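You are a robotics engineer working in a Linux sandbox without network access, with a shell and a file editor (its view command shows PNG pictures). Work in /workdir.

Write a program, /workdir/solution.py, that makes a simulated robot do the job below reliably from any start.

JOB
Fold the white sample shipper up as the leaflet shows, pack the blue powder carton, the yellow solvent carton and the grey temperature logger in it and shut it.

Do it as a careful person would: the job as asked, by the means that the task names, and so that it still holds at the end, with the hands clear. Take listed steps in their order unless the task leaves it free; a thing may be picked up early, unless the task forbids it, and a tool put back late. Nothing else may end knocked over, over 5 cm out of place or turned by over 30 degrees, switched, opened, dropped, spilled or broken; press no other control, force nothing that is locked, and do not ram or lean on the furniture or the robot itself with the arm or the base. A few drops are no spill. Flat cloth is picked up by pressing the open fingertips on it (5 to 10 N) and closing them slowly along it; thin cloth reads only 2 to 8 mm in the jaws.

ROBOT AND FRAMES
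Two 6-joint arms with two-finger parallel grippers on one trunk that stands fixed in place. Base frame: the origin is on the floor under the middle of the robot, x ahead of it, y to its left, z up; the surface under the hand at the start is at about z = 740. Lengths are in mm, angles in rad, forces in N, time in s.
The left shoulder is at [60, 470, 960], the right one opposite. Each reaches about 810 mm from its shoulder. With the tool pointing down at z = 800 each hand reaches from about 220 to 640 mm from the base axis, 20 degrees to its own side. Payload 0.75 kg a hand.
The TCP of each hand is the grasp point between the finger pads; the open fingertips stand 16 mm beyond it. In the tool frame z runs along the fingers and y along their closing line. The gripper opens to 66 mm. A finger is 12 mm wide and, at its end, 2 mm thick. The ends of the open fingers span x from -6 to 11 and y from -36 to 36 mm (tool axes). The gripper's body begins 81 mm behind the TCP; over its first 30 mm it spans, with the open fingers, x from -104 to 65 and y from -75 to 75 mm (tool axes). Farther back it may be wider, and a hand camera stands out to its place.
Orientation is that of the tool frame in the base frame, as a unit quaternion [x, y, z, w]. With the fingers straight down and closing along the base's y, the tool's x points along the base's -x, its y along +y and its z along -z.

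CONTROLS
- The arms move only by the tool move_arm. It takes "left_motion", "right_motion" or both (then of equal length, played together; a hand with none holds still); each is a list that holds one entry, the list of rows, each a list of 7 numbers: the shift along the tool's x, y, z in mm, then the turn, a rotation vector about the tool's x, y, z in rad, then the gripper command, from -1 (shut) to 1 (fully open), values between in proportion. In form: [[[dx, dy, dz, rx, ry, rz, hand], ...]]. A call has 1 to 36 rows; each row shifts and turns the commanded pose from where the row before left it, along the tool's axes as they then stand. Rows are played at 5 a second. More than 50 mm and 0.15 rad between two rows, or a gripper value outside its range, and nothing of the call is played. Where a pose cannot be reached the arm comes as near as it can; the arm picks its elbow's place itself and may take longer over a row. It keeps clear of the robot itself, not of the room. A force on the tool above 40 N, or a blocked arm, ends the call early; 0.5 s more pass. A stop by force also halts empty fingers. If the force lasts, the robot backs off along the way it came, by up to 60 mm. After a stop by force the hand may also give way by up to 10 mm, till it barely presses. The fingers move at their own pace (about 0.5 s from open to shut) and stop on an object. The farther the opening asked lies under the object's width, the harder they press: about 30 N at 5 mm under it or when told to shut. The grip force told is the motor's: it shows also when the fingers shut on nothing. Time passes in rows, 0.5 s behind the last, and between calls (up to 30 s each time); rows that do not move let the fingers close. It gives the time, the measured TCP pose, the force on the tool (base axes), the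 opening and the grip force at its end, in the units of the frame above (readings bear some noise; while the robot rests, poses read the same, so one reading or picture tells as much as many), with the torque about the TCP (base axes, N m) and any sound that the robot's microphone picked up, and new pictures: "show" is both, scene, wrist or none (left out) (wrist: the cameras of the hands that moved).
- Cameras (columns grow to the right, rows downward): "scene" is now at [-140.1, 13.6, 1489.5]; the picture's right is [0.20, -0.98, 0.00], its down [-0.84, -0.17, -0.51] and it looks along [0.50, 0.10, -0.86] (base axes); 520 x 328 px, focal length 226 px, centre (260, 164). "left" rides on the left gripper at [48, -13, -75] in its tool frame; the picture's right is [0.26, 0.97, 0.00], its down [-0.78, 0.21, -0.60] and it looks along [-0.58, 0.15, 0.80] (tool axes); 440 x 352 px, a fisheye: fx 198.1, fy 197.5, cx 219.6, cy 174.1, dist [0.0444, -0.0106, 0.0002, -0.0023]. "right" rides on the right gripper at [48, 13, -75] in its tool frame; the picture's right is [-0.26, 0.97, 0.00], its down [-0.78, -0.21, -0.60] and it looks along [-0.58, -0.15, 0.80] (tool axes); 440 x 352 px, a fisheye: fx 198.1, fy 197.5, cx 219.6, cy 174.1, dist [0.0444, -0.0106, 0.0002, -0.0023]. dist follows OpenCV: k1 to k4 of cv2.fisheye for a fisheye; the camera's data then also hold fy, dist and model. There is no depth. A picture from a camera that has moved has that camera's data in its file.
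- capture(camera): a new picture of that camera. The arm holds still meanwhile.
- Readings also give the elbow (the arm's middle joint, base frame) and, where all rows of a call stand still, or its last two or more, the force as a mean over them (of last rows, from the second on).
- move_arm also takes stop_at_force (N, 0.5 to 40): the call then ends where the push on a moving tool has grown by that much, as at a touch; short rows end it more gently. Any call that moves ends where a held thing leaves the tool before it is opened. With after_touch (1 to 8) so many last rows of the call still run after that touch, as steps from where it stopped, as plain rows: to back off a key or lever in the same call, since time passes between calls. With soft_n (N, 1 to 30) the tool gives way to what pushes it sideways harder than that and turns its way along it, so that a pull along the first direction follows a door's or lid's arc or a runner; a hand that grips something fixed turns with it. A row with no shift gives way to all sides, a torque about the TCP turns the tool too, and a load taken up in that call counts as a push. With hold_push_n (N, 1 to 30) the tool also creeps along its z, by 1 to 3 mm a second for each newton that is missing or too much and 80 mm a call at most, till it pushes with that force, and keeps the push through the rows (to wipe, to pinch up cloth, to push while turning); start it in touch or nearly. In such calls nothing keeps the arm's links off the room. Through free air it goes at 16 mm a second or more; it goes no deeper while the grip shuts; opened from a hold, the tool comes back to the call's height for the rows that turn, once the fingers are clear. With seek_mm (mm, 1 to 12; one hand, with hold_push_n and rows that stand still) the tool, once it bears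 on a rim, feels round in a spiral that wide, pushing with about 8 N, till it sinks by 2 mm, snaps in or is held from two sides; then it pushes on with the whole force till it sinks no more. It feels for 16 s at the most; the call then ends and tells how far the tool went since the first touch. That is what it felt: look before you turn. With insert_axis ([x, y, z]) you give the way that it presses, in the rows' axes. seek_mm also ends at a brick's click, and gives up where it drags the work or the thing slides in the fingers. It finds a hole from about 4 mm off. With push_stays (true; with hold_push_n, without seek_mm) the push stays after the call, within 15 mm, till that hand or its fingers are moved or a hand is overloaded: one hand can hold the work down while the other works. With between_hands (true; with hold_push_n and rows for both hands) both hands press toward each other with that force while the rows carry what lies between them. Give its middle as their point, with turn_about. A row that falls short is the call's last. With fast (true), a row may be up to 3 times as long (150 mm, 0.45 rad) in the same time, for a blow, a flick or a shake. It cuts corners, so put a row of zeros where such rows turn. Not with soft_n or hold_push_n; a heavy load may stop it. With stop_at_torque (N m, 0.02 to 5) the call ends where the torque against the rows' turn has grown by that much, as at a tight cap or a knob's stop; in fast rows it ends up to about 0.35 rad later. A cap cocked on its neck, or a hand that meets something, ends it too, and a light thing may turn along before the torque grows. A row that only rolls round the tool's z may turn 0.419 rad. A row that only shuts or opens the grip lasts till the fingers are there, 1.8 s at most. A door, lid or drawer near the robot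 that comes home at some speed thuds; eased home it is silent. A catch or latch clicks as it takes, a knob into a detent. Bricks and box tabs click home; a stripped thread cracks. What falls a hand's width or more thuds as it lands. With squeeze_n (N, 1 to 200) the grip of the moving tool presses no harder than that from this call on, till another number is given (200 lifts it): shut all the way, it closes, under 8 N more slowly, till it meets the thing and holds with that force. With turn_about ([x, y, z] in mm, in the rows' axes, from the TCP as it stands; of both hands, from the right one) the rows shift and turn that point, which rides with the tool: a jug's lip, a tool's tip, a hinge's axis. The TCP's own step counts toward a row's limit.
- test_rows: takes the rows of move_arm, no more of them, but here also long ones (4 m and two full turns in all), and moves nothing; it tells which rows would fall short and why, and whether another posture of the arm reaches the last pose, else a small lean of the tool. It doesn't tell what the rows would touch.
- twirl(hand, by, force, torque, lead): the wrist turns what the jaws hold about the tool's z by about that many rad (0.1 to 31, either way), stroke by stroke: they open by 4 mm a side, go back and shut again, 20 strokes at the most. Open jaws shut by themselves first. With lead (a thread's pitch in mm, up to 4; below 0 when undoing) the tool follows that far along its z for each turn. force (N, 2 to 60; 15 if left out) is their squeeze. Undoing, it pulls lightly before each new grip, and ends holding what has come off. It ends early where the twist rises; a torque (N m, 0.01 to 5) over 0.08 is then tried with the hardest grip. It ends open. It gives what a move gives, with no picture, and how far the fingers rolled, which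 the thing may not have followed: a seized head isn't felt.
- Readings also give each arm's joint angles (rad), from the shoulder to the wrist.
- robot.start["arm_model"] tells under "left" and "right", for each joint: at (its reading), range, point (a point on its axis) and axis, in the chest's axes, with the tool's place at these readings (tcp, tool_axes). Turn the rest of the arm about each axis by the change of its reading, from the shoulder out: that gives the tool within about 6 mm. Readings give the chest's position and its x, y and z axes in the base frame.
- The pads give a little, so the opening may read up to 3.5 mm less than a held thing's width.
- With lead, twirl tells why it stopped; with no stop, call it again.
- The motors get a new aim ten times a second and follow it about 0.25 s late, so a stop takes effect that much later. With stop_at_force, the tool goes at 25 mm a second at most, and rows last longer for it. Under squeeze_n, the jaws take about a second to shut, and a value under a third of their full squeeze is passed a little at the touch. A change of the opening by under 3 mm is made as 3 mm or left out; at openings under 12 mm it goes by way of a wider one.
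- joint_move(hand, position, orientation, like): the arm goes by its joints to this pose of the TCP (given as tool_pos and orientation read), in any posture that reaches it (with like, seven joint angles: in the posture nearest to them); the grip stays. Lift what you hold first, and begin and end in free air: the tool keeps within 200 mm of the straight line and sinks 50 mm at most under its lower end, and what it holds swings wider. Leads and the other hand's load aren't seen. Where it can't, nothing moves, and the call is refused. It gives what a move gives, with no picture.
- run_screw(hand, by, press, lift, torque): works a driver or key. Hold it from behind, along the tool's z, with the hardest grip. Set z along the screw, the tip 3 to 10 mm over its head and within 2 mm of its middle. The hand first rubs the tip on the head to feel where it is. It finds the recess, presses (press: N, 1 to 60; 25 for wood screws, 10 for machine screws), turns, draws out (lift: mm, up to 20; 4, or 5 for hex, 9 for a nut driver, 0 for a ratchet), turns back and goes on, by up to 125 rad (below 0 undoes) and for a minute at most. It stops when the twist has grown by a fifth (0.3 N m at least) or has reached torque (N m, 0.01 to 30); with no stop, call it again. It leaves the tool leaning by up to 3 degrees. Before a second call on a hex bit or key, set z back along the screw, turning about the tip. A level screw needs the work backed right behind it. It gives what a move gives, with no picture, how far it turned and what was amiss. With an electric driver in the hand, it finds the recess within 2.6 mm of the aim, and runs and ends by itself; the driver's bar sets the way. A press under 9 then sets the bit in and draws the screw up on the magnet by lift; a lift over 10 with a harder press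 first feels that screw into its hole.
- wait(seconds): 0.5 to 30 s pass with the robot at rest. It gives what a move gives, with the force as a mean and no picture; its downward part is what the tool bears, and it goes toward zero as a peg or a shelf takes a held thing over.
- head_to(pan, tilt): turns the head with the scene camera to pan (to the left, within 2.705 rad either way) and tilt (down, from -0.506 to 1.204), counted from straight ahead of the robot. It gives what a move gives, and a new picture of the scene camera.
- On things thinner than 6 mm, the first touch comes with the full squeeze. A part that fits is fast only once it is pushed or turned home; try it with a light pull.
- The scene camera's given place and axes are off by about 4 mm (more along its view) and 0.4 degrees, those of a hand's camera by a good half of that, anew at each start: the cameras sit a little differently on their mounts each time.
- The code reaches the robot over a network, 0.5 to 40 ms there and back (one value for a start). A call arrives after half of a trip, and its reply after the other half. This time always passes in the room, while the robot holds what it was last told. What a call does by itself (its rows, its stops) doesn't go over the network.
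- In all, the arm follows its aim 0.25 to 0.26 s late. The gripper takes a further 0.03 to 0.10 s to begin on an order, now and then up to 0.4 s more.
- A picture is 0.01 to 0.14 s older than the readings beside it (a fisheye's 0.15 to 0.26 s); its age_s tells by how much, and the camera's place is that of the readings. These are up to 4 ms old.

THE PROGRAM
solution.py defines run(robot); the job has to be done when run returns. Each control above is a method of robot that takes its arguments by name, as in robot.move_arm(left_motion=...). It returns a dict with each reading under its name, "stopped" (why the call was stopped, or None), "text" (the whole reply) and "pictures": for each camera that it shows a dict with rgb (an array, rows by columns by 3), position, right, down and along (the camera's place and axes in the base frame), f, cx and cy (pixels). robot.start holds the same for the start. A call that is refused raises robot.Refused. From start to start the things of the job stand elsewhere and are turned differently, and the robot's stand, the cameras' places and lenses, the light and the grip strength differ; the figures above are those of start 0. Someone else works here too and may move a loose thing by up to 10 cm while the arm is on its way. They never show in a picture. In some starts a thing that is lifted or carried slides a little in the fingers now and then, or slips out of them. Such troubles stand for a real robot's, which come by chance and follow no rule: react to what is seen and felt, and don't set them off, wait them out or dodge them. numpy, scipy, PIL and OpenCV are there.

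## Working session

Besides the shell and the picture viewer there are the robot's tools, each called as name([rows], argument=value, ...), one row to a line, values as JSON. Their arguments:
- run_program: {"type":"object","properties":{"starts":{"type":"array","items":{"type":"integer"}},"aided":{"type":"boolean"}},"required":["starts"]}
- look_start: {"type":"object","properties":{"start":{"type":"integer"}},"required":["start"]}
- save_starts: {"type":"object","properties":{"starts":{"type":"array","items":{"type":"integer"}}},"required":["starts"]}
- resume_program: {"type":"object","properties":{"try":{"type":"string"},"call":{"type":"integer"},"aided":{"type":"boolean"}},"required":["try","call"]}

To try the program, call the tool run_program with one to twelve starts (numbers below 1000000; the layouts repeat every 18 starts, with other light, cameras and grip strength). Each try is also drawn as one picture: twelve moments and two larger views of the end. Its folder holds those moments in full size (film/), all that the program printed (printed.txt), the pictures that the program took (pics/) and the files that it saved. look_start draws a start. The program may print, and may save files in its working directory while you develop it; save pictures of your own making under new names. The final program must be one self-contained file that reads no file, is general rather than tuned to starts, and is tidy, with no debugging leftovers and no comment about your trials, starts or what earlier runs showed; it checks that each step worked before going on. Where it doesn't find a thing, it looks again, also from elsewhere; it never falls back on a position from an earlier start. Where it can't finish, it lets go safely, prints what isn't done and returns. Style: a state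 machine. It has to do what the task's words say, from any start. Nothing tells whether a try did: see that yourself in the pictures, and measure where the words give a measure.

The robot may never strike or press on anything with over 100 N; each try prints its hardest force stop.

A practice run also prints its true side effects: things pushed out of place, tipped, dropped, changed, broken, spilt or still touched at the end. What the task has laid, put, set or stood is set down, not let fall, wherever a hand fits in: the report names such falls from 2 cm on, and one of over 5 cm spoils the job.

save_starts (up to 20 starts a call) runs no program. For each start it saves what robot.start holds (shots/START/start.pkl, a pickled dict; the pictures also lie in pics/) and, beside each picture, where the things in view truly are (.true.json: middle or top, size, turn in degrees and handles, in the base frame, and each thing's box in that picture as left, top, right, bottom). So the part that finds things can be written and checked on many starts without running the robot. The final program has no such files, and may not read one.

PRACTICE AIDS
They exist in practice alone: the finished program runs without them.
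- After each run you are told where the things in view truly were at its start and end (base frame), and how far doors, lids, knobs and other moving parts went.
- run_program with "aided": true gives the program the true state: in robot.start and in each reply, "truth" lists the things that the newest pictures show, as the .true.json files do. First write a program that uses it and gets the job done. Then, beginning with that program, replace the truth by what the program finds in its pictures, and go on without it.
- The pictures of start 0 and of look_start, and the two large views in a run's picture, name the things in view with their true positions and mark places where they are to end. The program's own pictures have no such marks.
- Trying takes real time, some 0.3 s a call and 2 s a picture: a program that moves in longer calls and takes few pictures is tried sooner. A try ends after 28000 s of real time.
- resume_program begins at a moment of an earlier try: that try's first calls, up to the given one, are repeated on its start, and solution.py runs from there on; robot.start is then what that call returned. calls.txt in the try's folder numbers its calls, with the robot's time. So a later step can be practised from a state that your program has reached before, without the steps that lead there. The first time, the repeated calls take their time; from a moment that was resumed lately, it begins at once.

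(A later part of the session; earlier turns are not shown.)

```bash
cd /workdir && ls runs | head -4; head -12 runs/002_start0/solution.py | cut -c1-140; head -8 runs/003_start2/solution.py | cut -c1-140; cmp solution.py runs/087_start1012/solution.py && echo final-file-is-the-tested-one
```

```text
002_start0
003_start2
004_start2
005_start2
import numpy as np, time
from scipy.spatial.transform import Rotation as Rot
np.set_printoptions(precision=1, suppress=True)
DOWN=np.array([[-1,0,0],[0,1,0],[0,0,-1.]])
class B:
    def __init__(s, robot):
        s.r=robot; s.last=robot.start
        s.cmd={h:s.pose(h) for h in('left','right')}
        s.g={'left':1,'right':1}
    def pose(s,h):
        return np.array(s.last[h+'_tool_pos'],float), Rot.from_quat(s.last[h+'_orientation']).as_matrix()
    def go(s,h,p,R,g=None,step=40,**kw):
import numpy as np, time, pickle
from scipy.spatial.transform import Rotation as Rot
np.set_printoptions(precision=1, suppress=True)
DOWN=np.array([[-1,0,0],[0,1,0],[0,0,-1.]])
Rx=lambda a:Rot.from_euler('x',a,degrees=True).as_matrix()
Ry=lambda a:Rot.from_euler('y',a,degrees=True).as_matrix()
Rz=lambda a:Rot.from_euler('z',a,degrees=True).as_matrix()
LOG=[]
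final-file-is-the-tested-one
```

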